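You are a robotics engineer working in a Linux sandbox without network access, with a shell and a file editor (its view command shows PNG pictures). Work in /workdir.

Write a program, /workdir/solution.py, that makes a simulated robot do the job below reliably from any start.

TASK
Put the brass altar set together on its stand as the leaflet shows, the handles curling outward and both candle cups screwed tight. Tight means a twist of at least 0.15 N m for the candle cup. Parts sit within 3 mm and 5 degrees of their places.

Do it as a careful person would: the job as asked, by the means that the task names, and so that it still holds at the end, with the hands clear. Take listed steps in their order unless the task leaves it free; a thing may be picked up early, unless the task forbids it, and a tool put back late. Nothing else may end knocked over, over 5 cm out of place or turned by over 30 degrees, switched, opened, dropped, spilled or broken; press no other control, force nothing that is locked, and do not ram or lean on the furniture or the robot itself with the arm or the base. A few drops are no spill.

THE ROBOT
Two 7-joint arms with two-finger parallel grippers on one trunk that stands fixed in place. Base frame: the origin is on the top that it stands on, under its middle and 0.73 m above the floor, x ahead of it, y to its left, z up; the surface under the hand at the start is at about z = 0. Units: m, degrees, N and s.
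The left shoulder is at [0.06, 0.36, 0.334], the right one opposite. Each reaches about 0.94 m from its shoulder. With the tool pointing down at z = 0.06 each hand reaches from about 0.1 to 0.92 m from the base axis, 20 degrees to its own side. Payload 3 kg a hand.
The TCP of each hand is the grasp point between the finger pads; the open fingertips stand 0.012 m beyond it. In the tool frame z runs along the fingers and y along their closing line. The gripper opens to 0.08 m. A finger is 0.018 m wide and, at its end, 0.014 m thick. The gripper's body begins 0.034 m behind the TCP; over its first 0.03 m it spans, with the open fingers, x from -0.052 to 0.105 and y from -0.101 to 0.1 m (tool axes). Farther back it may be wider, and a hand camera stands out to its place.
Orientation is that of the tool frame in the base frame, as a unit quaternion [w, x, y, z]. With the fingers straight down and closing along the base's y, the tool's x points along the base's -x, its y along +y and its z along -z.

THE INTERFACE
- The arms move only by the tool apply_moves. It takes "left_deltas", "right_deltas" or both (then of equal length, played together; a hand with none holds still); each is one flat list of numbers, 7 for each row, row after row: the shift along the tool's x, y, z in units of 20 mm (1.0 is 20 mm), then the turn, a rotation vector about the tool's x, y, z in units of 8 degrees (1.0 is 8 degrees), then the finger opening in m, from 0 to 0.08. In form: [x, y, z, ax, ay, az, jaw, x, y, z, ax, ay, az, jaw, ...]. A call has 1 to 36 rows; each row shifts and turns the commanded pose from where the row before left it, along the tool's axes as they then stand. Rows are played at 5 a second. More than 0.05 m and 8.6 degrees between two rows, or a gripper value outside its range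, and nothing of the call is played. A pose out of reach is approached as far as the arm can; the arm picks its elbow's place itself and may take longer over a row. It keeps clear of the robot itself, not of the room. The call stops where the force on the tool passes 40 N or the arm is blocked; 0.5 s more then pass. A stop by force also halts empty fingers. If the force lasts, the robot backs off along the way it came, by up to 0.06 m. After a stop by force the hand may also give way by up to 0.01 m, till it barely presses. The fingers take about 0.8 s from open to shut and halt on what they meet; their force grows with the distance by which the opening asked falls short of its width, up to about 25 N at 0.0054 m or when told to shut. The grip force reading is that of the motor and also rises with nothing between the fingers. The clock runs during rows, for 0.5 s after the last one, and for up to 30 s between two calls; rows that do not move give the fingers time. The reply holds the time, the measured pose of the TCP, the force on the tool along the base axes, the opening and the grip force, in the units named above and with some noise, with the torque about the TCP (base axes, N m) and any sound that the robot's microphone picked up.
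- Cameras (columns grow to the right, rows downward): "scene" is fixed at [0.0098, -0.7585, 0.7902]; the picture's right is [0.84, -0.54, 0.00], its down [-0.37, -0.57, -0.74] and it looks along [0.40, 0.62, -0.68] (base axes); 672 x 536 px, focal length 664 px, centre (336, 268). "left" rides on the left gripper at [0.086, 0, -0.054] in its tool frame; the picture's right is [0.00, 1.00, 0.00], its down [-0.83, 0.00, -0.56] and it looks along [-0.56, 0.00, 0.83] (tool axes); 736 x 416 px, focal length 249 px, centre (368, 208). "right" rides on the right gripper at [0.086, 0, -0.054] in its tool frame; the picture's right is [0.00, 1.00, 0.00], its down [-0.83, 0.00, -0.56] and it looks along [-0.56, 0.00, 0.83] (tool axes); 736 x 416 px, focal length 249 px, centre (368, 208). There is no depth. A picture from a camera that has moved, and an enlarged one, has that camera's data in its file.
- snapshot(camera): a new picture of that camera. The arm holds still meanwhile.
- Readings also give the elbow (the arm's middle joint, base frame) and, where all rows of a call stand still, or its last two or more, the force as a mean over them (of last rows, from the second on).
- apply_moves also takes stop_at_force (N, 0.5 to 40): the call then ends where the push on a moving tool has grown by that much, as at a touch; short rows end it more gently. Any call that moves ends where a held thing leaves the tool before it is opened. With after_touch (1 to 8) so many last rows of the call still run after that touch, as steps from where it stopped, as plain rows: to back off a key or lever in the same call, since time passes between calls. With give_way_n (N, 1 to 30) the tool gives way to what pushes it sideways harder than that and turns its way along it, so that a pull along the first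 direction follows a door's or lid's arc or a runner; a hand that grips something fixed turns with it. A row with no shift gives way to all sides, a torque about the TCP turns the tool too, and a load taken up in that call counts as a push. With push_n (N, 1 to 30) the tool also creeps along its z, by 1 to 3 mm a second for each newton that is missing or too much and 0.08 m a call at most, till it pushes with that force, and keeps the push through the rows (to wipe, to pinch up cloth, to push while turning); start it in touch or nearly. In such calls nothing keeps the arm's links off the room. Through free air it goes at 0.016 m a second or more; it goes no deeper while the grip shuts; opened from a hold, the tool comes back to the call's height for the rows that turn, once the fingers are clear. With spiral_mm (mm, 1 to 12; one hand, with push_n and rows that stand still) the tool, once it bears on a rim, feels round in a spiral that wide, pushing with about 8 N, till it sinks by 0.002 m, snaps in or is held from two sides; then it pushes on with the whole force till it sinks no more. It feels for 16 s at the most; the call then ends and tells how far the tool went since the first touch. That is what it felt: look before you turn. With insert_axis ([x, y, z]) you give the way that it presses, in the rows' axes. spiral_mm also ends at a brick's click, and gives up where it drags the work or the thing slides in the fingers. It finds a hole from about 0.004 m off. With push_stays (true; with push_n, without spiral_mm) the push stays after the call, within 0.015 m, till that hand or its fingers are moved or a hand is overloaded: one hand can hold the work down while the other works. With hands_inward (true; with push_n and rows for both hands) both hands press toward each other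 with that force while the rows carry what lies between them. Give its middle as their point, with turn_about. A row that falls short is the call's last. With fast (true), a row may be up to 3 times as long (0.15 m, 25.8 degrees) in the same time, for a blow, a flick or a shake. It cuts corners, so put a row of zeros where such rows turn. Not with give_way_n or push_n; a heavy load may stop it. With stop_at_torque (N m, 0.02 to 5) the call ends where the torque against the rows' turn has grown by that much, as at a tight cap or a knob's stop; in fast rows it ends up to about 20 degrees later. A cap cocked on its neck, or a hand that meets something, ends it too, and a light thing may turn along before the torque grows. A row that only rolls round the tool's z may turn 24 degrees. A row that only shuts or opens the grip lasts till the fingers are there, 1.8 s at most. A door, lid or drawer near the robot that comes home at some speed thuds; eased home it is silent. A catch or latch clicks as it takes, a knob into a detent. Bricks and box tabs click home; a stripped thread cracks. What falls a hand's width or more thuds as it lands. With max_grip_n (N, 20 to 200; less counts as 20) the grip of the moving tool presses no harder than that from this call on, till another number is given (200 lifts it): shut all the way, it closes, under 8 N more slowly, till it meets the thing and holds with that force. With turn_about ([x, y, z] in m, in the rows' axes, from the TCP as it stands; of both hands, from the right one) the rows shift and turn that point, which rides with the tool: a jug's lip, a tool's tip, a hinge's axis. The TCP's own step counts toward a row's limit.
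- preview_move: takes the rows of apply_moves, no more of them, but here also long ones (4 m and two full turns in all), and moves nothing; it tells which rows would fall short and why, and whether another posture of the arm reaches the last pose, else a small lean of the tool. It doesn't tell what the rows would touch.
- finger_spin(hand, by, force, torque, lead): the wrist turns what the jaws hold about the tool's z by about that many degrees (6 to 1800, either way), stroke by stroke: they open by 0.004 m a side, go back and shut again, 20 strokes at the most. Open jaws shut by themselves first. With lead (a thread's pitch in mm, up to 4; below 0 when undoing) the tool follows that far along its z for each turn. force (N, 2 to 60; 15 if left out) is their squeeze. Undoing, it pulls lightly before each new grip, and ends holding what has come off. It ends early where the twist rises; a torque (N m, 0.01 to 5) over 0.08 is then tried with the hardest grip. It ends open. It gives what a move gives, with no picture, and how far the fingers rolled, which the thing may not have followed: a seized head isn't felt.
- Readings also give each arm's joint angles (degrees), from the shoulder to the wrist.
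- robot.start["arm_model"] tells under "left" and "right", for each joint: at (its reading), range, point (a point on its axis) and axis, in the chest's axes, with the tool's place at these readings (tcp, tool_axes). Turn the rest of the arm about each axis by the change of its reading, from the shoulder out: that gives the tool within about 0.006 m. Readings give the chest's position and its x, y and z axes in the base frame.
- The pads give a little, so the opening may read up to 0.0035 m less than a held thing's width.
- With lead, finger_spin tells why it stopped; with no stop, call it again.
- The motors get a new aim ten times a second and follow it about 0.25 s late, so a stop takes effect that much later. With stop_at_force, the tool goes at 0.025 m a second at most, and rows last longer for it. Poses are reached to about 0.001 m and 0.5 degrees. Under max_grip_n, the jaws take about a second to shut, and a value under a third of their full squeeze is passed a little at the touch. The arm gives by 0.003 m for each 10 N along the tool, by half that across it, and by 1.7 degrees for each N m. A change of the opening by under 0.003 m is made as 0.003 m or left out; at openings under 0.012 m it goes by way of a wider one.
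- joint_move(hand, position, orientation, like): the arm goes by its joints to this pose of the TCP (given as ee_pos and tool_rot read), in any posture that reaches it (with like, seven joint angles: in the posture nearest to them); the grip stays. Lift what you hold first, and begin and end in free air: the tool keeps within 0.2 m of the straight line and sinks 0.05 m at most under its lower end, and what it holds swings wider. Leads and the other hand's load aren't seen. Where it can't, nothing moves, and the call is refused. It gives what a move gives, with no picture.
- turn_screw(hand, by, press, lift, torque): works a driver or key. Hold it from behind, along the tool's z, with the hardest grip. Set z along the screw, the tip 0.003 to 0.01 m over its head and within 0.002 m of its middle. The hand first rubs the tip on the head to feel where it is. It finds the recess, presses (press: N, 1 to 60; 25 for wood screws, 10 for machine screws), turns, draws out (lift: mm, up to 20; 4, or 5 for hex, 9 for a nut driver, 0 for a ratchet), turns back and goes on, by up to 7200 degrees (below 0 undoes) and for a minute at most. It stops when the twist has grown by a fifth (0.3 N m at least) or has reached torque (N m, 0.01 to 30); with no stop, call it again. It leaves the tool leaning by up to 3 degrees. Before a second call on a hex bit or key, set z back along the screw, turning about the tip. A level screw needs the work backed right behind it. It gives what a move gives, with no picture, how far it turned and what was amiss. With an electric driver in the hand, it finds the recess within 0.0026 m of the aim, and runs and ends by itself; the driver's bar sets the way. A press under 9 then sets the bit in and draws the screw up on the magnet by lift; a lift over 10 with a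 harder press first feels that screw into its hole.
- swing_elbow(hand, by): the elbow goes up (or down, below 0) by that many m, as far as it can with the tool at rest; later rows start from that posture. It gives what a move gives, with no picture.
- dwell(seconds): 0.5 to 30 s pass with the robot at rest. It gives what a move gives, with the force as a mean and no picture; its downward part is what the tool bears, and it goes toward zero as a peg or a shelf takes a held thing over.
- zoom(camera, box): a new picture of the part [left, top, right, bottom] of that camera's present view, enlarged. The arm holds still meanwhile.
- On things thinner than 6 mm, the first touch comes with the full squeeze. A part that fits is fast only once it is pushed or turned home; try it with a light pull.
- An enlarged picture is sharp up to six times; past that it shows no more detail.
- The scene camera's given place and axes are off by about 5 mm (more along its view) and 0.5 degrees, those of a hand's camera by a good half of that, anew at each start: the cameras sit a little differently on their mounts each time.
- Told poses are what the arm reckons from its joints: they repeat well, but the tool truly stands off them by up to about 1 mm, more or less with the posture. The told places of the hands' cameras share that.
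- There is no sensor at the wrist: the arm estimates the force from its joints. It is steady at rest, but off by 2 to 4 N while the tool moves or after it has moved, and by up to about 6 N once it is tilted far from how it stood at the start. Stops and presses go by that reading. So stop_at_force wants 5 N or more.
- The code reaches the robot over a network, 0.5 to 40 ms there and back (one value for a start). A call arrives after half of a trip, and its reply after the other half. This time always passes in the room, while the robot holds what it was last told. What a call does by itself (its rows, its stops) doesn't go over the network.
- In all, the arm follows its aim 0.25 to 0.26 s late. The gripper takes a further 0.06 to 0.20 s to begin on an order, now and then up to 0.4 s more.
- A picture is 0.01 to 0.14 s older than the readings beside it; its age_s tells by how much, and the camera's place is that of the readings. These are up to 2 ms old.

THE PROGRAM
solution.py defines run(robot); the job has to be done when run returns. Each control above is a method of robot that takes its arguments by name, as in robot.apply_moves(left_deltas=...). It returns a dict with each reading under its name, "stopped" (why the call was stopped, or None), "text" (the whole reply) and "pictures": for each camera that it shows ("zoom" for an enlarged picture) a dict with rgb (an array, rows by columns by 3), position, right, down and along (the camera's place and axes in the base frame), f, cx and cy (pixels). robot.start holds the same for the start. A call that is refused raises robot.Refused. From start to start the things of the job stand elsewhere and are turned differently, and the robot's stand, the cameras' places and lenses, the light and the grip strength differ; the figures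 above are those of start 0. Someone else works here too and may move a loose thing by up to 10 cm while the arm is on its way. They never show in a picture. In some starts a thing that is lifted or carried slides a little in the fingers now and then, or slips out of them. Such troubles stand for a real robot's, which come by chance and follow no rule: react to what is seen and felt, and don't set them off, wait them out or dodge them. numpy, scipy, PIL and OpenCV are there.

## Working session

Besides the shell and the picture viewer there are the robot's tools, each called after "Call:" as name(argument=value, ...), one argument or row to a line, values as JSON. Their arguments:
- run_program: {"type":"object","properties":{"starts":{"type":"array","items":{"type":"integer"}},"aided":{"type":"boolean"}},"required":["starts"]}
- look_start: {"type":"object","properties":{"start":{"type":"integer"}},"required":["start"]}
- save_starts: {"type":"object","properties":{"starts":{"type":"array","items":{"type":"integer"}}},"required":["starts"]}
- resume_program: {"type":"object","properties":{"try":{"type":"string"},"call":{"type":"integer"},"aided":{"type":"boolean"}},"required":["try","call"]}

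Start 0 reads:
time: 0.0
left_ee_pos: [0.4799, 0.2273, 0.273]
left_tool_rot: [0.0, 0.001, 1.0, 0.0]
left_force: [0.0, 0.0, 0.0]
left_torque: [0.0, 0.0, 0.0]
left_grip_width: 0.0801
left_grasp_force: 0.1
left_joint angles: [-8.6, -15.5, 25.8, 143.4, 8.6, 51.0, 10.9]
left_elbow: [0.053, 0.3231, 0.6578]
right_ee_pos: [0.4908, -0.2604, 0.281]
right_tool_rot: [0.0, -0.001, 1.0, 0.0]
right_force: [0.0, 0.0, 0.0]
right_torque: [0.0, 0.0, 0.0]
right_grip_width: 0.0801
right_grasp_force: 0.0
right_joint angles: [5.5, -14.5, 7.4, 142.6, 2.3, 51.8, 11.2]
right_elbow: [0.0589, -0.3491, 0.6599]
chest position: [-0.0001, -0.0, 0.3341]
chest axes: [[1.0, 0.0, 0.0], [0.0, 1.0, 0.0], [0.0, 0.0, 1.0]]
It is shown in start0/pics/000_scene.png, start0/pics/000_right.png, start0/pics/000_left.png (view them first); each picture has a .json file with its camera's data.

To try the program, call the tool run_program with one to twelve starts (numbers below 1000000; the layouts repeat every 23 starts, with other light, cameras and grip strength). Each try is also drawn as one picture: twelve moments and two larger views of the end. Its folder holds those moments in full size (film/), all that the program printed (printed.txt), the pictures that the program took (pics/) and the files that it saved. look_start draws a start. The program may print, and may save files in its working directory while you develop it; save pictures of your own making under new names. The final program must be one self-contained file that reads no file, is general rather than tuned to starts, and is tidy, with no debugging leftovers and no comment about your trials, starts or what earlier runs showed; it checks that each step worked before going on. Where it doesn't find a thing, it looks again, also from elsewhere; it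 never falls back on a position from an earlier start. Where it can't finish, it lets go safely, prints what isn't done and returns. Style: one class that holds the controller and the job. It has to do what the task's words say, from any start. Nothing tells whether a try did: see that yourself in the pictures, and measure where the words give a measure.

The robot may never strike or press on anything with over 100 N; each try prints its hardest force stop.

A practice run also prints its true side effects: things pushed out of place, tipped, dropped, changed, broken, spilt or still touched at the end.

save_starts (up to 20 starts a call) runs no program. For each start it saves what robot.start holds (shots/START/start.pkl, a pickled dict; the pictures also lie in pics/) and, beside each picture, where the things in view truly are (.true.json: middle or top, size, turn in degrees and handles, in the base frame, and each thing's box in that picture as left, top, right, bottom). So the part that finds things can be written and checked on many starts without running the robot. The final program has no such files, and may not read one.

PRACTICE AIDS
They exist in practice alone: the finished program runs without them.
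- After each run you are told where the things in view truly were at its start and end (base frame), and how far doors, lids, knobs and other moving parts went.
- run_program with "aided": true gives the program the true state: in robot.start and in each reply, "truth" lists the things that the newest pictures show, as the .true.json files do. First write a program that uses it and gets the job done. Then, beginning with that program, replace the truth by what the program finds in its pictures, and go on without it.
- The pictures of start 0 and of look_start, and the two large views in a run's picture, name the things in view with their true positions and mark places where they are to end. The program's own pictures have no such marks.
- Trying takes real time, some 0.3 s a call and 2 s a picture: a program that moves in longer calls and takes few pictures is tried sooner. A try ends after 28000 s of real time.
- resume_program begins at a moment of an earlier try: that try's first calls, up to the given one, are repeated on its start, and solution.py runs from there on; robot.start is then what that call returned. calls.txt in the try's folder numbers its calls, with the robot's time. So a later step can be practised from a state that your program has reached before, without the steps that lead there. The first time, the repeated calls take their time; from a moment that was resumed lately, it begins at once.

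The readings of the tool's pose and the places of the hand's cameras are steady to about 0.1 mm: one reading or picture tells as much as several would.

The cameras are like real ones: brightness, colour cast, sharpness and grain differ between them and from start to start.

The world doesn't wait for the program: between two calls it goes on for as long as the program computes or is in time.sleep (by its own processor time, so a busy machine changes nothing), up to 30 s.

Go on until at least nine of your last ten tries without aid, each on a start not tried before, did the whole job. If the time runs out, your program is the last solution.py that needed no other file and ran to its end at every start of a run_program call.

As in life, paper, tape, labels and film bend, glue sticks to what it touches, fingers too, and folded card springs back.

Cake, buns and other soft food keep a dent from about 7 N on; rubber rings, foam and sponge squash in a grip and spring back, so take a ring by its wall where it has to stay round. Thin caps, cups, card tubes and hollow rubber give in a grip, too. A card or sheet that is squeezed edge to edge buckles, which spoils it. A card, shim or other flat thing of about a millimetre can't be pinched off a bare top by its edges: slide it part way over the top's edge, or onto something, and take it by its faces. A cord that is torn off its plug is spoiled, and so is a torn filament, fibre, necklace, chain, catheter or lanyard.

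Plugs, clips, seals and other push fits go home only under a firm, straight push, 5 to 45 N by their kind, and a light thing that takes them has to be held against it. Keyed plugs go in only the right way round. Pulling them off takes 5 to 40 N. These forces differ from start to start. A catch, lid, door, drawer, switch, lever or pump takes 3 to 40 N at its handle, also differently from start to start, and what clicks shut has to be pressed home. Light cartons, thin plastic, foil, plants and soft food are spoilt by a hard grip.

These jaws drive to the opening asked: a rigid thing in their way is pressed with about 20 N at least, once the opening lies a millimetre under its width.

```bash
cd /workdir; ls -laR . | head -50; cat start0/pics/*.json
```

```text
.:
total 16
drwxr-xr-x  4 agent agent 4096 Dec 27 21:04 .
drwxr-xr-x 22 root  root  4096 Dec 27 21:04 ..
drwxr-xr-x  2 agent agent 4096 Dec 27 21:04 pics
drwxr-xr-x  3 agent agent 4096 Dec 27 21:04 start0

./pics:
total 8
drwxr-xr-x 2 agent agent 4096 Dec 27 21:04 .
drwxr-xr-x 4 agent agent 4096 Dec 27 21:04 ..

./start0:
total 12
drwxr-xr-x 3 agent agent 4096 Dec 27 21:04 .
drwxr-xr-x 4 agent agent 4096 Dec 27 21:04 ..
drwxr-xr-x 2 agent agent 4096 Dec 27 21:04 pics

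./start0/pics:
total 1336
drwxr-xr-x 2 agent agent   4096 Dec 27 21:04 .
drwxr-xr-x 3 agent agent   4096 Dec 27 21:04 ..
-rw-r--r-- 1 agent agent    191 Jan  1  1970 000_left.json
-rw-r--r-- 1 agent agent 388091 Jan  1  1970 000_left.png
-rw-r--r-- 1 agent agent    193 Jan  1  1970 000_right.json
-rw-r--r-- 1 agent agent 417167 Jan  1  1970 000_right.png
-rw-r--r-- 1 agent agent    196 Jan  1  1970 000_scene.json
-rw-r--r-- 1 agent agent 538047 Jan  1  1970 000_scene.png
{"position": [0.3934, 0.226, 0.3272], "right": [0.0021, 1.0, 0.0], "down": [0.8267, -0.0016, 0.5626], "along": [0.5626, -0.0011, -0.8267], "f": 248.8, "cx": 368.0, "cy": 208.0, "age_s": 0.07}{"position": [0.4054, -0.2593, 0.3357], "right": [-0.0, 1.0, -0.0002], "down": [0.826, 0.0001, 0.5636], "along": [0.5636, -0.0001, -0.826], "f": 248.8, "cx": 368.0, "cy": 208.0, "age_s": 0.073}{"position": [0.0098, -0.7585, 0.7902], "right": [0.8391, -0.544, 0.0], "down": [-0.368, -0.5676, -0.7365], "along": [0.4007, 0.618, -0.6764], "f": 663.5, "cx": 336.0, "cy": 268.0, "age_s": 0.087}
```

View /workdir/start0/pics/000_scene.png

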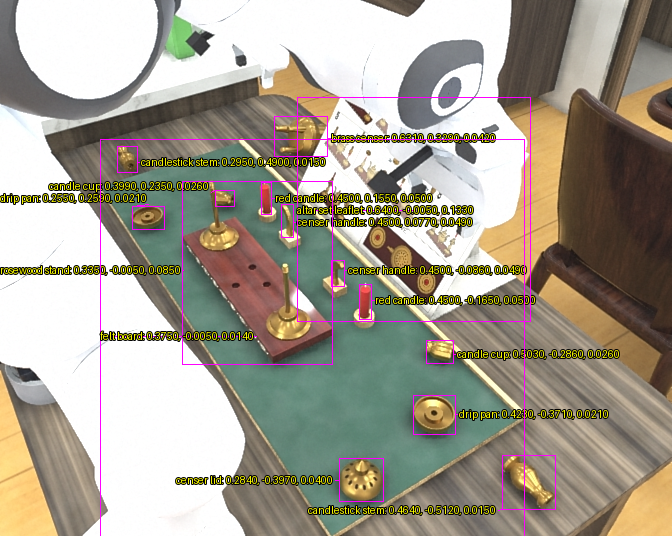

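View /workdir/start0/pics/000_right.png

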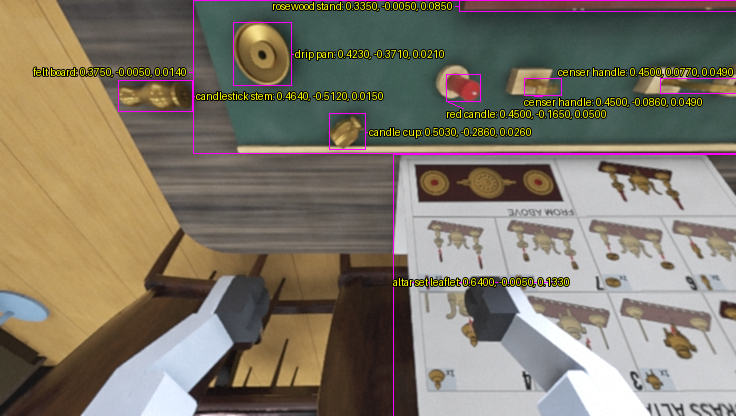

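View /workdir/start0/pics/000_left.png

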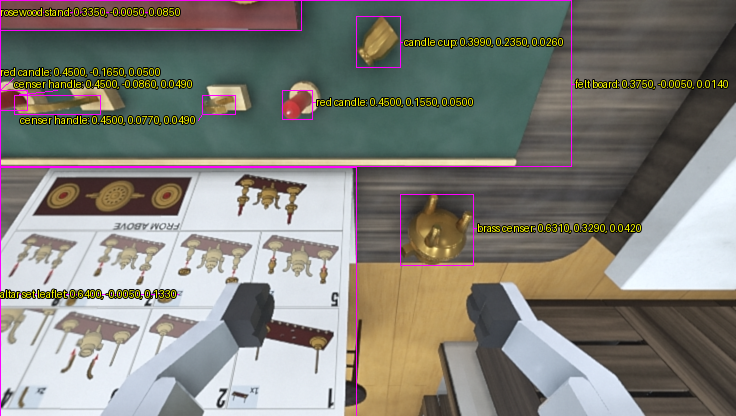

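Call:
save_starts(
  starts=[0,1,2,3,4,5,6,7,8,9,10,11],
)

```text
shots/0: start.pkl, pics/000_scene.true.json, pics/000_right.true.json, pics/000_left.true.json
shots/1: start.pkl, pics/000_scene.true.json, pics/000_right.true.json, pics/000_left.true.json
shots/2: start.pkl, pics/000_scene.true.json, pics/000_right.true.json, pics/000_left.true.json
shots/3: start.pkl, pics/000_scene.true.json, pics/000_right.true.json, pics/000_left.true.json
shots/4: start.pkl, pics/000_scene.true.json, pics/000_right.true.json, pics/000_left.true.json
shots/5: start.pkl, pics/000_scene.true.json, pics/000_right.true.json, pics/000_left.true.json
shots/6: start.pkl, pics/000_scene.true.json, pics/000_right.true.json, pics/000_left.true.json
shots/7: start.pkl, pics/000_scene.true.json, pics/000_right.true.json, pics/000_left.true.json
shots/8: start.pkl, pics/000_scene.true.json, pics/000_right.true.json, pics/000_left.true.json
shots/9: start.pkl, pics/000_scene.true.json, pics/000_right.true.json, pics/000_left.true.json
shots/10: start.pkl, pics/000_scene.true.json, pics/000_right.true.json, pics/000_left.true.json
shots/11: start.pkl, pics/000_scene.true.json, pics/000_right.true.json, pics/000_left.true.json
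```

```bash
cd /workdir; nproc; free -g; python3 -V; python3 -c "import cv2, scipy, numpy; print(cv2.__version__, scipy.__version__, numpy.__version__)"; pip list 2>/dev/null
```

```text
2
               total        used        free      shared  buff/cache   available
Mem:               3           0           3           0           0           3
Swap:              0           0           0
Python 3.13.15
4.12.0 1.16.1 2.3.5
```

```bash
cd /workdir; ls shots/0 shots/0/pics; cat shots/0/pics/000_scene.true.json; python3 -c "
import pickle
d=pickle.load(open('shots/0/start.pkl','rb'))
for k,v in d.items():
    if k=='pictures':
        for c,p in v.items(): print(c,{a:(b if a!='rgb' else b.shape) for a,b in p.items()})
    else: print(k,':',v)
"
```

```text
shots/0:
pics
start.pkl

shots/0/pics:
000_left.json
000_left.png
000_left.true.json
000_right.json
000_right.png
000_right.true.json
000_scene.json
000_scene.png
000_scene.true.json
{"time_s": 0.0, "things": [{"name": "brass censer", "centre": [0.631, 0.329, 0.042], "size": [0.111, 0.082, 0.103], "yaw": 97.0, "tilt": 109, "foot_top_z": [-0.033, 0.116], "box": [274, 116, 327, 156]}, {"name": "censer handle", "centre": [0.45, 0.077, 0.049], "size": [0.029, 0.006, 0.07], "yaw": 90.0, "tilt": 0, "foot_top_z": [0.014, 0.084], "box": [281, 204, 293, 237]}, {"name": "censer handle", "centre": [0.45, -0.086, 0.049], "size": [0.029, 0.006, 0.07], "yaw": -90.0, "tilt": 0, "foot_top_z": [0.014, 0.084], "box": [331, 260, 344, 286]}, {"name": "censer lid", "centre": [0.284, -0.397, 0.04], "size": [0.056, 0.056, 0.055], "yaw": 67.0, "tilt": 0, "foot_top_z": [0.012, 0.067], "box": [339, 458, 383, 501]}, {"name": "candlestick stem", "centre": [0.295, 0.49, 0.015], "size": [0.033, 0.033, 0.066], "yaw": 175.0, "tilt": 90, "foot_top_z":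 [-0.006, 0.037], "box": [117, 146, 137, 172]}, {"name": "drip pan", "centre": [0.255, 0.259, 0.021], "size": [0.056, 0.056, 0.018], "yaw": 28.0, "tilt": 0, "foot_top_z": [0.012, 0.03], "box": [132, 206, 164, 229]}, {"name": "red candle", "centre": [0.45, 0.155, 0.05], "size": [0.016, 0.016, 0.075], "yaw": -90.0, "tilt": 0, "foot_top_z": [0.012, 0.087], "box": [261, 182, 271, 214]}, {"name": "candlestick stem", "centre": [0.464, -0.512, 0.015], "size": [0.033, 0.033, 0.066], "yaw": 0.0, "tilt": 90, "foot_top_z": [-0.006, 0.037], "box": [502, 455, 555, 509]}, {"name": "drip pan", "centre": [0.423, -0.371, 0.021], "size": [0.056, 0.056, 0.018], "yaw": -177.0, "tilt": 0, "foot_top_z": [0.012, 0.03], "box": [413, 395, 455, 434]}, {"name": "red candle", "centre": [0.45, -0.165, 0.05], "size": [0.016, 0.016, 0.075], "yaw": -90.0, "tilt": 0, "foot_top_z": [0.012, 0.087], "box": [359, 284, 371, 319]}, {"name": "candle cup", "centre": [0.399, 0.235, 0.026], "size": [0.028, 0.028, 0.036], "yaw": 43.0, "tilt": 90, "foot_top_z": [0.008, 0.043], "box": [215, 190, 234, 206]}, {"name": "candle cup", "centre": [0.503, -0.286, 0.026], "size": [0.028, 0.028, 0.036], "yaw": 39.0, "tilt": 90, "foot_top_z": [0.008, 0.043], "box": [426, 340, 453, 363]}, {"name": "altar set leaflet", "centre": [0.64, -0.005, 0.133], "size": [0.42, 0.193, 0.265], "yaw": -90.0, "tilt": 0, "foot_top_z": [0.0, 0.265], "box": [297, 97, 530, 321]}, {"name": "rosewood stand", "centre": [0.335, -0.005, 0.085], "size": [0.33, 0.104, 0.145], "yaw": -90.0, "tilt": 0, "foot_top_z": [0.012, 0.157], "box": [182, 181, 332, 364]}, {"name": "felt board", "centre": [0.375, -0.005, 0.014], "size": [0.86, 0.32, 0.028], "yaw": -90.0, "tilt": 0, "foot_top_z": [0.0, 0.028], "box": [100, 139, 524, 536]}]}stopped : None
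text : time: 0.0
left_ee_pos: [0.4799, 0.2273, 0.273]
left_tool_rot: [0.0, 0.001, 1.0, 0.0]
left_force: [0.0, 0.0, 0.0]
left_torque: [0.0, 0.0, 0.0]
left_grip_width: 0.0801
left_grasp_force: 0.1
left_joint angles: [-8.6, -15.5, 25.8, 143.4, 8.6, 51.0, 10.9]
left_elbow: [0.053, 0.3231, 0.6578]
right_ee_pos: [0.4908, -0.2604, 0.281]
right_tool_rot: [0.0, -0.001, 1.0, 0.0]
right_force: [0.0, 0.0, 0.0]
right_torque: [0.0, 0.0, 0.0]
right_grip_width: 0.0801
right_grasp_force: 0.0
right_joint angles: [5.5, -14.5, 7.4, 142.6, 2.3, 51.8, 11.2]
right_elbow: [0.0589, -0.3491, 0.6599]
chest position: [-0.0001, -0.0, 0.3341]
chest axes: [[1.0, 0.0, 0.0], [0.0, 1.0, 0.0], [0.0, 0.0, 1.0]]
time : 0.0
left_ee_pos : [0.4799, 0.2273, 0.273]
left_tool_rot : [0.0, 0.001, 1.0, 0.0]
left_force : [0.0, 0.0, 0.0]
left_torque : [0.0, 0.0, 0.0]
left_grip_width : 0.0801
left_grasp_force : 0.1
left_joint angles : [-8.6, -15.5, 25.8, 143.4, 8.6, 51.0, 10.9]
left_elbow : [0.053, 0.3231, 0.6578]
right_ee_pos : [0.4908, -0.2604, 0.281]
right_tool_rot : [0.0, -0.001, 1.0, 0.0]
right_force : [0.0, 0.0, 0.0]
right_torque : [0.0, 0.0, 0.0]
right_grip_width : 0.0801
right_grasp_force : 0.0
right_joint angles : [5.5, -14.5, 7.4, 142.6, 2.3, 51.8, 11.2]
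right_elbow : [0.0589, -0.3491, 0.6599]
chest position : [-0.0001, -0.0, 0.3341]
chest axes : [[1.0, 0.0, 0.0], [0.0, 1.0, 0.0], [0.0, 0.0, 1.0]]
scene {'position': array([ 0.0098, -0.7585,  0.7902]), 'right': array([ 0.8391, -0.544 ,  0.    ]), 'down': array([-0.368 , -0.5676, -0.7365]), 'along': array([ 0.4007,  0.618 , -0.6764]), 'f': 663.5, 'cx': 336.0, 'cy': 268.0, 'age_s': 0.087, 'rgb': (536, 672, 3)}
right {'position': array([ 0.4054, -0.2593,  0.3357]), 'right': array([-0.e+00,  1.e+00, -2.e-04]), 'down': array([8.260e-01, 1.000e-04, 5.636e-01]), 'along': array([ 5.636e-01, -1.000e-04, -8.260e-01]), 'f': 248.8, 'cx': 368.0, 'cy': 208.0, 'age_s': 0.073, 'rgb': (416, 736, 3)}
left {'position': array([0.3934, 0.226 , 0.3272]), 'right': array([0.0021, 1.    , 0.    ]), 'down': array([ 0.8267, -0.0016,  0.5626]), 'along': array([ 0.5626, -0.0011, -0.8267]), 'f': 248.8, 'cx': 368.0, 'cy': 208.0, 'age_s': 0.07, 'rgb': (416, 736, 3)}
arm_model : {'left': {'at': [-8.58, -15.48, 25.82, 143.37, 8.61, 50.97, 10.9], 'range': [[-164.0, 164.0], [-99.0, 99.0], [-164.0, 164.0], [6.0, 174.0], [-164.0, 164.0], [-33.0, 179.0], [-209.0, 119.0]], 'point': [[0.06, 0.36, 0.0], [0.06, 0.36, 0.0], [-0.0234, 0.3474, 0.3046], [0.0528, 0.3226, 0.3244], [0.3936, 0.2439, 0.1458], [0.3936, 0.2439, 0.1458], [0.48, 0.2272, 0.0388]], 'axis': [[0.0, 0.0, -1.0], [-0.1492, 0.9888, 0.0], [0.2639, 0.0398, -0.9637], [0.2808, 0.9527, 0.1162], [-0.7624, 0.1478, 0.63], [0.1903, 0.9817, -0.0001], [0.0003, 0.0, 1.0]], 'slides': [False, False, False, False, False, False, False], 'tcp': [0.4799, 0.2272, -0.0612], 'tool_axes': [[-1.0, 0.0013, 0.0003], [0.0013, 1.0, 0.0], [-0.0003, 0.0, -1.0]]}, 'right': {'at': [5.54, -14.53, 7.37, 142.6, 2.34, 51.79, 11.17], 'range': [[-164.0, 164.0], [-99.0, 99.0], [-164.0, 164.0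], [6.0, 174.0], [-164.0, 164.0], [-33.0, 179.0], [-209.0, 119.0]], 'point': [[0.06, -0.36, 0.0], [0.06, -0.36, 0.0], [-0.0189, -0.3677, 0.3059], [0.0589, -0.3495, 0.3265], [0.4043, -0.2775, 0.154], [0.4043, -0.2775, 0.154], [0.4907, -0.2604, 0.0471]], 'axis': [[0.0, 0.0, 1.0], [-0.0965, 0.9953, 0.0], [-0.2498, -0.0242, 0.968], [-0.2192, 0.9751, -0.0322], [0.7712, 0.153, -0.6179], [-0.1947, 0.9809, -0.0001], [0.0009, 0.0, -1.0]], 'slides': [False, False, False, False, False, False, False], 'tcp': [0.4908, -0.2604, -0.0529], 'tool_axes': [[-1.0, -0.0009, -0.0009], [-0.0009, 1.0, 0.0], [0.0009, 0.0, -1.0]]}}
```

```bash
cd /workdir; mkdir -p tools; cat > tools/mont.py <<'E'
import sys,cv2,numpy as np
def mont(files,out,cols=3,scale=1.0):
    ims=[cv2.imread(f) if isinstance(f,str) else f for f in files]
    ims=[cv2.resize(i,None,fx=scale,fy=scale,interpolation=cv2.INTER_AREA if scale<1 else cv2.INTER_CUBIC) for i in ims]
    h=max(i.shape[0] for i in ims);w=max(i.shape[1] for i in ims)
    rows=(len(ims)+cols-1)//cols
    M=np.zeros((rows*h,cols*w,3),np.uint8)
    for k,i in enumerate(ims):
        M[k//cols*h:k//cols*h+i.shape[0],k%cols*w:k%cols*w+i.shape[1]]=i
    cv2.imwrite(out,M)
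if __name__=='__main__':
    mont(sys.argv[4:],sys.argv[1],int(sys.argv[2]),float(sys.argv[3]))
E
python3 tools/mont.py pics/m1.png 3 0.9 shots/{1,2,3,4,5,6}/pics/000_scene.png
python3 - <<'E'
import json
for s in range(12):
    print('---',s)
    seen={}
    for c in ['scene','left','right']:
        for t in json.load(open(f'/workdir/shots/{s}/pics/000_{c}.true.json'))['things']:
            seen[(t['name'],tuple(t['centre']))]=t
    for k in sorted(seen):
        t=seen[k];print(t['name'],t['centre'],t['size'],t['yaw'],t['tilt'],[x for x in t if x not in('name','centre','size','yaw','tilt','foot_top_z','box')])
    if s>2: break
E
```

```text
--- 0
altar set leaflet [0.64, -0.005, 0.133] [0.42, 0.193, 0.265] -90.0 0 []
brass censer [0.631, 0.329, 0.042] [0.111, 0.082, 0.103] 97.0 109 []
candle cup [0.399, 0.235, 0.026] [0.028, 0.028, 0.036] 43.0 90 []
candle cup [0.503, -0.286, 0.026] [0.028, 0.028, 0.036] 39.0 90 []
candlestick stem [0.295, 0.49, 0.015] [0.033, 0.033, 0.066] 175.0 90 []
candlestick stem [0.464, -0.512, 0.015] [0.033, 0.033, 0.066] 0.0 90 []
censer handle [0.45, -0.086, 0.049] [0.029, 0.006, 0.07] -90.0 0 []
censer handle [0.45, 0.077, 0.049] [0.029, 0.006, 0.07] 90.0 0 []
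censer lid [0.284, -0.397, 0.04] [0.056, 0.056, 0.055] 67.0 0 []
drip pan [0.255, 0.259, 0.021] [0.056, 0.056, 0.018] 28.0 0 []
drip pan [0.423, -0.371, 0.021] [0.056, 0.056, 0.018] -177.0 0 []
felt board [0.375, -0.005, 0.014] [0.86, 0.32, 0.028] -90.0 0 []
red candle [0.45, -0.165, 0.05] [0.016, 0.016, 0.075] -90.0 0 []
red candle [0.45, 0.155, 0.05] [0.016, 0.016, 0.075] -90.0 0 []
rosewood stand [0.335, -0.005, 0.085] [0.33, 0.104, 0.145] -90.0 0 []
--- 1
altar set leaflet [0.643, 0.083, 0.133] [0.42, 0.193, 0.265] -90.0 0 []
brass censer [0.618, 0.36, 0.042] [0.111, 0.082, 0.103] -113.0 109 []
candle cup [0.419, 0.4, 0.026] [0.028, 0.028, 0.036] 4.0 90 []
candle cup [0.438, -0.364, 0.014] [0.028, 0.028, 0.036] -152.0 90 []
candlestick stem [0.343, 0.299, 0.045] [0.033, 0.033, 0.066] 64.0 0 []
candlestick stem [0.41, -0.393, 0.015] [0.033, 0.033, 0.066] -1.0 90 []
censer handle [0.45, 0.013, 0.049] [0.029, 0.006, 0.07] -90.0 0 []
censer handle [0.45, 0.176, 0.049] [0.029, 0.006, 0.07] 90.0 0 []
censer lid [0.31, -0.148, 0.04] [0.056, 0.056, 0.055] -54.0 0 []
drip pan [0.291, 0.387, 0.021] [0.056, 0.056, 0.018] -136.0 0 []
drip pan [0.383, -0.24, 0.021] [0.056, 0.056, 0.018] -104.0 0 []
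felt board [0.375, 0.095, 0.014] [0.86, 0.32, 0.028] -90.0 0 []
red candle [0.45, -0.065, 0.05] [0.016, 0.016, 0.075] -90.0 0 []
red candle [0.45, 0.255, 0.05] [0.016, 0.016, 0.075] -90.0 0 []
rosewood stand [0.335, 0.095, 0.085] [0.33, 0.104, 0.145] -90.0 0 []
--- 2
altar set leaflet [0.64, -0.005, 0.133] [0.42, 0.193, 0.265] -90.0 0 []
brass censer [0.47, 0.395, 0.064] [0.111, 0.082, 0.103] -90.0 0 []
candle cup [0.387, 0.412, 0.026] [0.028, 0.028, 0.036] -170.0 90 []
candle cup [0.39, -0.254, 0.026] [0.028, 0.028, 0.036] 43.0 90 []
candlestick stem [0.297, 0.39, 0.045] [0.033, 0.033, 0.066] 129.0 0 []
candlestick stem [0.483, -0.232, 0.045] [0.033, 0.033, 0.066] -15.0 0 []
censer handle [0.45, -0.087, 0.049] [0.029, 0.006, 0.07] -90.0 0 []
censer handle [0.45, 0.077, 0.049] [0.029, 0.006, 0.07] 90.0 0 []
censer lid [0.324, -0.409, 0.04] [0.056, 0.056, 0.055] 94.0 0 []
drip pan [0.25, 0.284, 0.021] [0.056, 0.056, 0.018] 105.0 0 []
drip pan [0.407, -0.402, 0.021] [0.056, 0.056, 0.018] 98.0 0 []
felt board [0.375, -0.005, 0.014] [0.86, 0.32, 0.028] -90.0 0 []
red candle [0.45, -0.165, 0.05] [0.016, 0.016, 0.075] -90.0 0 []
red candle [0.45, 0.155, 0.05] [0.016, 0.016, 0.075] -90.0 0 []
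rosewood stand [0.335, -0.005, 0.085] [0.33, 0.104, 0.145] -90.0 0 []
--- 3
altar set leaflet [0.592, 0.127, 0.133] [0.42, 0.193, 0.265] -90.0 0 []
brass censer [0.374, 0.522, 0.064] [0.111, 0.082, 0.103] -158.0 0 []
candle cup [0.344, 0.4, 0.026] [0.028, 0.028, 0.036] -49.0 90 []
candle cup [0.454, -0.191, 0.026] [0.028, 0.028, 0.036] -24.0 90 []
candlestick stem [0.216, 0.373, 0.045] [0.033, 0.033, 0.066] -78.0 0 []
candlestick stem [0.403, -0.251, 0.045] [0.033, 0.033, 0.066] 43.0 0 []
censer handle [0.4, 0.063, 0.049] [0.029, 0.006, 0.07] -90.0 0 []
censer handle [0.4, 0.226, 0.049] [0.029, 0.006, 0.07] 90.0 0 []
censer lid [0.219, -0.101, 0.04] [0.056, 0.056, 0.055] 70.0 0 []
drip pan [0.242, 0.509, 0.021] [0.056, 0.056, 0.018] -84.0 0 []
drip pan [0.426, -0.13, 0.021] [0.056, 0.056, 0.018] -80.0 0 []
felt board [0.325, 0.145, 0.014] [0.86, 0.32, 0.028] -90.0 0 []Traceback (most recent call last):
  File "<stdin>", line 9, in <module>
KeyError: 'size'
```

View /workdir/pics/m1.png

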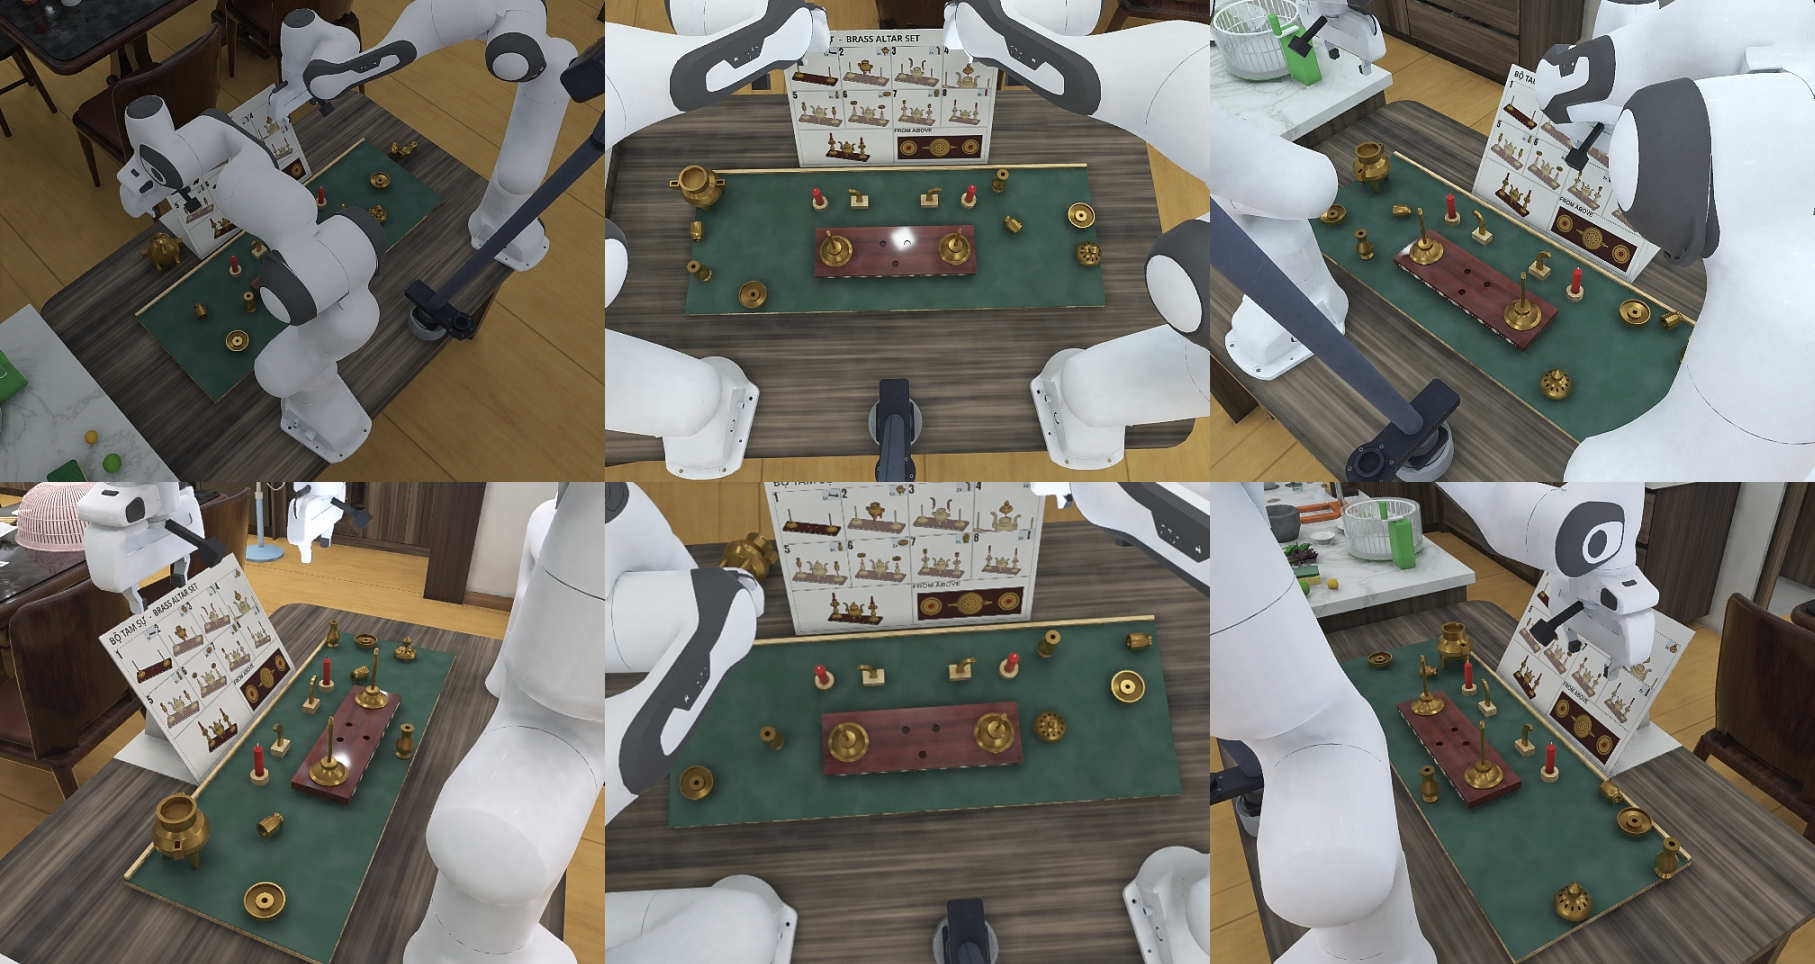

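Call:
save_starts(
  starts=[12,13,14,15,16,17,18,19,20,21,22,23,24,25,46,47],
)

```text
shots/12: start.pkl, pics/000_scene.true.json, pics/000_right.true.json, pics/000_left.true.json
shots/13: start.pkl, pics/000_scene.true.json, pics/000_right.true.json, pics/000_left.true.json
shots/14: start.pkl, pics/000_scene.true.json, pics/000_right.true.json, pics/000_left.true.json
shots/15: start.pkl, pics/000_scene.true.json, pics/000_right.true.json, pics/000_left.true.json
shots/16: start.pkl, pics/000_scene.true.json, pics/000_right.true.json, pics/000_left.true.json
shots/17: start.pkl, pics/000_scene.true.json, pics/000_right.true.json, pics/000_left.true.json
shots/18: start.pkl, pics/000_scene.true.json, pics/000_right.true.json, pics/000_left.true.json
shots/19: start.pkl, pics/000_scene.true.json, pics/000_right.true.json, pics/000_left.true.json
shots/20: start.pkl, pics/000_scene.true.json, pics/000_right.true.json, pics/000_left.true.json
shots/21: start.pkl, pics/000_scene.true.json, pics/000_right.true.json, pics/000_left.true.json
shots/22: start.pkl, pics/000_scene.true.json, pics/000_right.true.json, pics/000_left.true.json
shots/23: start.pkl, pics/000_scene.true.json, pics/000_right.true.json, pics/000_left.true.json
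shots/24: start.pkl, pics/000_scene.true.json, pics/000_right.true.json, pics/000_left.true.json
shots/25: start.pkl, pics/000_scene.true.json, pics/000_right.true.json, pics/000_left.true.json
shots/46: start.pkl, pics/000_scene.true.json, pics/000_right.true.json, pics/000_left.true.json
shots/47: start.pkl, pics/000_scene.true.json, pics/000_right.true.json, pics/000_left.true.json
```

```bash
cd /workdir; cat > tools/tab.py <<'E'
import json,sys,os
def truth(s):
    seen={}
    for c in ['scene','left','right']:
        for t in json.load(open(f'/workdir/shots/{s}/pics/000_{c}.true.json'))['things']:
            p=t.get('centre') or t.get('top')
            seen[(t['name'],tuple(p) if p else ())]=t
    return [seen[k] for k in sorted(seen)]
if __name__=='__main__':
  for s in sorted(map(int,os.listdir('/workdir/shots'))):
    print('---',s)
    o=[]
    for t in truth(s):
        if 'size' not in t: print(t); continue
        if t['name'] in('red candle','censer handle','felt board'): continue
        o.append('%s %s y%d t%d'%(t['name'].split()[-1],' '.join('%.3f'%v for v in t['centre']),t['yaw'],t['tilt']))
    print(' | '.join(o))
E
python3 tools/tab.py
```

```text
--- 0
leaflet 0.640 -0.005 0.133 y-90 t0 | censer 0.631 0.329 0.042 y97 t109 | cup 0.399 0.235 0.026 y43 t90 | cup 0.503 -0.286 0.026 y39 t90 | stem 0.295 0.490 0.015 y175 t90 | stem 0.464 -0.512 0.015 y0 t90 | lid 0.284 -0.397 0.040 y67 t0 | pan 0.255 0.259 0.021 y28 t0 | pan 0.423 -0.371 0.021 y-177 t0 | stand 0.335 -0.005 0.085 y-90 t0
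--- 1
leaflet 0.643 0.083 0.133 y-90 t0 | censer 0.618 0.360 0.042 y-113 t109 | cup 0.419 0.400 0.026 y4 t90 | cup 0.438 -0.364 0.014 y-152 t90 | stem 0.343 0.299 0.045 y64 t0 | stem 0.410 -0.393 0.015 y-1 t90 | lid 0.310 -0.148 0.040 y-54 t0 | pan 0.291 0.387 0.021 y-136 t0 | pan 0.383 -0.240 0.021 y-104 t0 | stand 0.335 0.095 0.085 y-90 t0
--- 2
leaflet 0.640 -0.005 0.133 y-90 t0 | censer 0.470 0.395 0.064 y-90 t0 | cup 0.387 0.412 0.026 y-170 t90 | cup 0.390 -0.254 0.026 y43 t90 | stem 0.297 0.390 0.045 y129 t0 | stem 0.483 -0.232 0.045 y-15 t0 | lid 0.324 -0.409 0.040 y94 t0 | pan 0.250 0.284 0.021 y105 t0 | pan 0.407 -0.402 0.021 y98 t0 | stand 0.335 -0.005 0.085 y-90 t0
--- 3
{'name': 'herb spinner crank', 'centre': [0.453, 0.885, 0.248], 'handles': [[0.445, 0.885, 0.26]], 'moves': 'turns', 'axis': [0.0, 0.0, 1.0], 'pivot': [0.49, 0.885, 0.23], 'now': -0.0, 'shut_open': [0.0, 360.0]}
leaflet 0.592 0.127 0.133 y-90 t0 | censer 0.374 0.522 0.064 y-158 t0 | cup 0.344 0.400 0.026 y-49 t90 | cup 0.454 -0.191 0.026 y-24 t90 | stem 0.216 0.373 0.045 y-78 t0 | stem 0.403 -0.251 0.045 y43 t0 | lid 0.219 -0.101 0.040 y70 t0 | pan 0.242 0.509 0.021 y-84 t0 | pan 0.426 -0.130 0.021 y-80 t0 | stand 0.285 0.145 0.085 y-90 t0
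--- 4
leaflet 0.640 -0.005 0.133 y-90 t0 | censer 0.475 0.351 0.064 y122 t0 | cup 0.379 0.255 0.026 y-109 t90 | cup 0.396 -0.229 0.026 y61 t90 | stem 0.234 -0.011 0.045 y-174 t0 | stem 0.506 -0.353 0.045 y-87 t0 | lid 0.327 -0.373 0.040 y-134 t0 | pan 0.325 0.382 0.021 y-176 t0 | pan 0.432 -0.387 0.021 y-96 t0 | stand 0.335 -0.005 0.085 y-90 t0
--- 5
leaflet 0.640 0.045 0.133 y-90 t0 | censer 0.672 0.336 0.042 y70 t109 | cup 0.464 0.458 0.026 y68 t90 | cup 0.484 -0.346 0.026 y-85 t90 | stem 0.349 0.293 0.045 y-137 t0 | stem 0.483 -0.184 0.045 y122 t0 | lid 0.343 -0.175 0.040 y-24 t0 | pan 0.285 0.423 0.021 y-140 t0 | pan 0.403 -0.314 0.021 y123 t0 | stand 0.335 0.045 0.085 y-90 t0
--- 6
leaflet 0.640 -0.005 0.133 y-90 t0 | censer 0.473 0.270 0.064 y-90 t0 | cup 0.399 0.258 0.026 y-32 t90 | cup 0.511 -0.266 0.026 y-80 t90 | stem 0.241 -0.106 0.045 y-76 t0 | stem 0.481 -0.429 0.045 y40 t0 | lid 0.327 -0.407 0.040 y-41 t0 | pan 0.321 0.370 0.021 y39 t0 | pan 0.501 -0.337 0.022 y-23 t3 | stand 0.335 -0.005 0.085 y-90 t0
--- 7
leaflet 0.643 0.090 0.133 y-91 t0 | censer 0.440 0.338 0.064 y93 t0 | cup 0.432 -0.199 0.026 y-11 t90 | cup 0.432 0.478 0.026 y7 t90 | stem 0.233 0.382 0.045 y-73 t0 | stem 0.623 -0.152 0.015 y86 t90 | pan 0.326 0.481 0.021 y-13 t0 | pan 0.505 -0.294 0.022 y22 t3
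--- 8
{'name': 'herb spinner crank', 'centre': [0.453, 0.885, 0.248], 'handles': [[0.445, 0.885, 0.26]], 'moves': 'turns', 'axis': [0.0, 0.0, 1.0], 'pivot': [0.49, 0.885, 0.23], 'now': -0.0, 'shut_open': [0.0, 360.0]}
leaflet 0.593 0.115 0.133 y-90 t0 | censer 0.369 0.686 0.042 y140 t109 | cup 0.365 -0.256 0.026 y18 t90 | cup 0.415 0.521 0.026 y-85 t90 | stem 0.188 0.461 0.045 y78 t0 | stem 0.317 -0.157 0.045 y-141 t0 | pan 0.222 0.376 0.021 y-89 t0 | pan 0.455 -0.226 0.022 y54 t3 | stand 0.285 0.145 0.085 y-90 t0
--- 9
leaflet 0.640 -0.005 0.133 y-90 t0 | censer 0.473 0.270 0.064 y-90 t0 | cup 0.419 0.386 0.026 y58 t90 | cup 0.440 -0.384 0.026 y-124 t90 | stem 0.330 0.215 0.045 y-90 t0 | stem 0.357 -0.298 0.045 y-30 t0 | lid 0.353 -0.391 0.040 y-97 t0 | pan 0.279 0.289 0.021 y-35 t0 | pan 0.476 -0.231 0.021 y171 t0 | stand 0.335 -0.005 0.085 y-90 t0
--- 10
leaflet 0.640 -0.005 0.133 y-90 t0 | censer 0.478 0.315 0.064 y92 t0 | cup 0.366 0.261 0.026 y3 t90 | cup 0.413 -0.237 0.026 y-111 t90 | stem 0.271 0.195 0.045 y155 t0 | stem 0.510 -0.298 0.045 y-142 t0 | lid 0.316 -0.428 0.040 y14 t0 | pan 0.327 0.378 0.021 y-2 t0 | pan 0.411 -0.334 0.021 y-78 t0 | stand 0.335 -0.005 0.085 y-90 t0
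--- 11
leaflet 0.640 0.095 0.133 y-90 t0 | censer 0.393 0.342 0.064 y-153 t0 | cup 0.462 -0.132 0.026 y-142 t90 | cup 0.477 0.470 0.026 y63 t90 | stem 0.248 0.279 0.045 y154 t0 | stem 0.397 -0.156 0.045 y30 t0 | lid 0.295 -0.125 0.040 y65 t0 | pan 0.314 0.535 0.017 y51 t31 | pan 0.467 -0.228 0.021 y180 t0 | stand 0.335 0.095 0.085 y-90 t0
--- 12
leaflet 0.637 0.140 0.133 y-89 t0 | censer 0.618 0.387 0.042 y-112 t109 | cup 0.380 -0.282 0.026 y-8 t90 | cup 0.440 0.537 0.026 y179 t90 | stem 0.330 0.365 0.045 y-90 t0 | stem 0.473 -0.253 0.045 y174 t0 | lid 0.246 -0.125 0.040 y119 t0 | pan 0.271 0.477 0.021 y-40 t0 | pan 0.359 -0.159 0.021 y-110 t0 | stand 0.335 0.145 0.085 y-90 t0
--- 13
leaflet 0.640 -0.005 0.133 y-90 t0 | censer 0.373 0.369 0.064 y143 t0 | cup 0.390 -0.492 0.014 y93 t90 | cup 0.486 0.418 0.026 y-135 t90 | stem 0.347 0.252 0.045 y38 t0 | stem 0.471 -0.312 0.045 y48 t0 | lid 0.317 -0.382 0.040 y97 t0 | pan 0.245 0.271 0.021 y51 t0 | pan 0.393 -0.326 0.021 y-7 t0 | stand 0.335 -0.005 0.085 y-90 t0
--- 14
leaflet 0.641 0.128 0.133 y-90 t0 | censer 0.441 0.401 0.064 y89 t0 | cup 0.365 0.549 0.014 y111 t90 | cup 0.405 -0.366 0.014 y-78 t90 | stem 0.287 0.509 0.045 y-131 t0 | stem 0.462 -0.140 0.045 y134 t0 | lid 0.231 -0.139 0.040 y5 t0 | pan 0.312 0.345 0.021 y71 t0 | pan 0.360 -0.135 0.021 y115 t0 | stand 0.335 0.095 0.085 y-90 t0
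--- 15
leaflet 0.642 0.027 0.133 y-90 t0 | censer 0.485 0.385 0.064 y70 t0 | cup 0.370 0.434 0.026 y171 t90 | cup 0.379 -0.284 0.026 y-114 t90 | stem 0.254 0.399 0.045 y32 t0 | stem 0.359 -0.226 0.045 y-38 t0 | lid 0.310 -0.402 0.034 y139 t33 | pan 0.266 0.333 0.021 y-84 t0 | pan 0.447 -0.349 0.021 y-2 t0 | stand 0.335 0.045 0.085 y-90 t0
--- 16
leaflet 0.640 0.095 0.133 y-90 t0 | censer 0.479 0.442 0.064 y64 t0 | cup 0.368 -0.175 0.026 y174 t90 | cup 0.372 0.433 0.026 y23 t90 | stem 0.274 0.487 0.045 y153 t0 | stem 0.453 -0.141 0.045 y-169 t0 | lid 0.298 -0.138 0.040 y-49 t0 | pan 0.256 0.335 0.021 y124 t0 | pan 0.497 -0.245 0.021 y-81 t0 | stand 0.335 0.095 0.085 y-90 t0
--- 17
leaflet 0.640 0.145 0.133 y-90 t0 | censer 0.448 0.423 0.064 y3 t0 | cup 0.327 0.617 0.014 y-47 t90 | cup 0.375 -0.304 0.014 y-176 t90 | stem 0.317 0.456 0.045 y-67 t0 | stem 0.499 -0.213 0.045 y80 t0 | lid 0.286 -0.113 0.040 y-96 t0 | pan 0.262 0.377 0.021 y106 t0 | pan 0.409 -0.203 0.021 y-27 t0 | stand 0.335 0.145 0.085 y-90 t0
--- 18
leaflet 0.640 -0.005 0.133 y-90 t0 | censer 0.485 0.356 0.064 y-8 t0 | cup 0.405 0.235 0.026 y-65 t90 | cup 0.497 -0.402 0.026 y-16 t90 | stem 0.245 -0.077 0.045 y136 t0 | stem 0.437 -0.278 0.045 y-93 t0 | lid 0.327 -0.376 0.040 y-55 t0 | pan 0.262 0.291 0.021 y-98 t0 | pan 0.506 -0.290 0.022 y88 t3 | stand 0.335 -0.005 0.085 y-90 t0
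--- 19
leaflet 0.590 0.095 0.133 y-90 t0 | censer 0.615 0.397 0.042 y75 t109 | cup 0.375 0.562 0.014 y38 t90 | cup 0.394 -0.317 0.026 y76 t90 | stem 0.221 0.407 0.045 y-74 t0 | stem 0.458 -0.285 0.045 y36 t0 | lid 0.207 -0.134 0.040 y145 t0 | pan 0.213 0.476 0.021 y5 t0 | pan 0.414 -0.214 0.021 y85 t0 | stand 0.285 0.095 0.085 y-90 t0
--- 20
leaflet 0.640 0.095 0.133 y-90 t0 | censer 0.434 0.393 0.064 y14 t0 | cup 0.379 -0.375 0.014 y-101 t90 | cup 0.557 0.392 0.014 y76 t90 | stem 0.305 0.483 0.045 y174 t0 | stem 0.464 -0.324 0.045 y-130 t0 | lid 0.265 -0.145 0.040 y-138 t0 | pan 0.233 0.339 0.021 y-81 t0 | pan 0.434 -0.141 0.021 y155 t0 | stand 0.335 0.095 0.085 y-90 t0
--- 21
leaflet 0.640 0.145 0.133 y-90 t0 | censer 0.628 0.518 0.042 y111 t109 | cup 0.390 -0.147 0.026 y88 t90 | cup 0.456 0.603 0.018 y95 t180 | stem 0.294 0.353 0.045 y-94 t0 | stem 0.482 -0.215 0.045 y81 t0 | lid 0.326 -0.150 0.040 y167 t0 | pan 0.250 0.439 0.021 y-120 t0 | pan 0.459 -0.293 0.017 y71 t35 | stand 0.335 0.145 0.085 y-90 t0
--- 22
leaflet 0.641 -0.001 0.133 y-90 t0 | censer 0.453 0.255 0.064 y148 t0 | cup 0.408 -0.249 0.026 y-126 t90 | cup 0.450 0.364 0.026 y-157 t90 | stem 0.321 0.270 0.045 y-14 t0 | stem 0.492 -0.378 0.045 y-16 t0 | lid 0.320 -0.412 0.040 y78 t0 | pan 0.320 0.369 0.021 y25 t0 | pan 0.452 -0.454 0.011 y-78 t11 | stand 0.335 -0.005 0.085 y-90 t0
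--- 23
leaflet 0.640 -0.005 0.133 y-90 t0 | censer 0.631 0.329 0.042 y97 t109 | cup 0.399 0.235 0.026 y43 t90 | cup 0.503 -0.286 0.026 y39 t90 | stem 0.295 0.490 0.015 y175 t90 | stem 0.464 -0.512 0.015 y0 t90 | lid 0.284 -0.397 0.040 y67 t0 | pan 0.255 0.259 0.021 y28 t0 | pan 0.423 -0.371 0.021 y-177 t0 | stand 0.335 -0.005 0.085 y-90 t0
--- 24
leaflet 0.643 0.083 0.133 y-90 t0 | censer 0.618 0.360 0.042 y-113 t109 | cup 0.419 0.400 0.026 y4 t90 | cup 0.438 -0.364 0.014 y-152 t90 | stem 0.343 0.299 0.045 y64 t0 | stem 0.410 -0.393 0.015 y-1 t90 | lid 0.310 -0.148 0.040 y-54 t0 | pan 0.291 0.387 0.021 y-136 t0 | pan 0.383 -0.240 0.021 y-104 t0 | stand 0.335 0.095 0.085 y-90 t0
--- 25
leaflet 0.640 -0.005 0.133 y-90 t0 | censer 0.470 0.395 0.064 y-90 t0 | cup 0.387 0.412 0.026 y-170 t90 | cup 0.390 -0.254 0.026 y43 t90 | stem 0.297 0.390 0.045 y129 t0 | stem 0.483 -0.232 0.045 y-15 t0 | lid 0.324 -0.409 0.040 y94 t0 | pan 0.250 0.284 0.021 y105 t0 | pan 0.407 -0.402 0.021 y98 t0 | stand 0.335 -0.005 0.085 y-90 t0
--- 46
leaflet 0.640 -0.005 0.133 y-90 t0 | censer 0.631 0.329 0.042 y97 t109 | cup 0.399 0.235 0.026 y43 t90 | cup 0.503 -0.286 0.026 y39 t90 | stem 0.295 0.490 0.015 y175 t90 | lid 0.284 -0.397 0.040 y67 t0 | pan 0.255 0.259 0.021 y28 t0 | stand 0.335 -0.005 0.085 y-90 t0
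--- 47
leaflet 0.643 0.083 0.133 y-90 t0 | censer 0.618 0.360 0.042 y-113 t109 | cup 0.419 0.400 0.026 y4 t90 | cup 0.438 -0.364 0.014 y-152 t90 | stem 0.343 0.299 0.045 y64 t0 | stem 0.410 -0.393 0.015 y-1 t90 | lid 0.310 -0.148 0.040 y-54 t0 | pan 0.291 0.387 0.021 y-136 t0 | pan 0.383 -0.240 0.021 y-104 t0 | stand 0.335 0.095 0.085 y-90 t0
```

```bash
cd /workdir; cat > solution.py <<'E'
import numpy as np, cv2
def run(robot):
    r=robot.apply_moves(left_deltas=[1,1,-0.3,0,0,0,0.08]*6,right_deltas=[1,-1,-0.3,0,0,0,0.08]*6)
    print(r['text']); print(r.keys(), r['pictures'].keys())
    for i,b in enumerate([(190,20,330,130),(300,20,450,130),(190,90,330,195),(300,90,450,195),(220,190,430,320),(60,170,200,350),(420,170,570,320)]):
        r=robot.zoom(camera='scene',box=list(b))
        p=r['pictures']['zoom']; print({k:(v if k!='rgb' else v.shape) for k,v in p.items()})
    print(r['text'])
E
```

```text
(no output)
```

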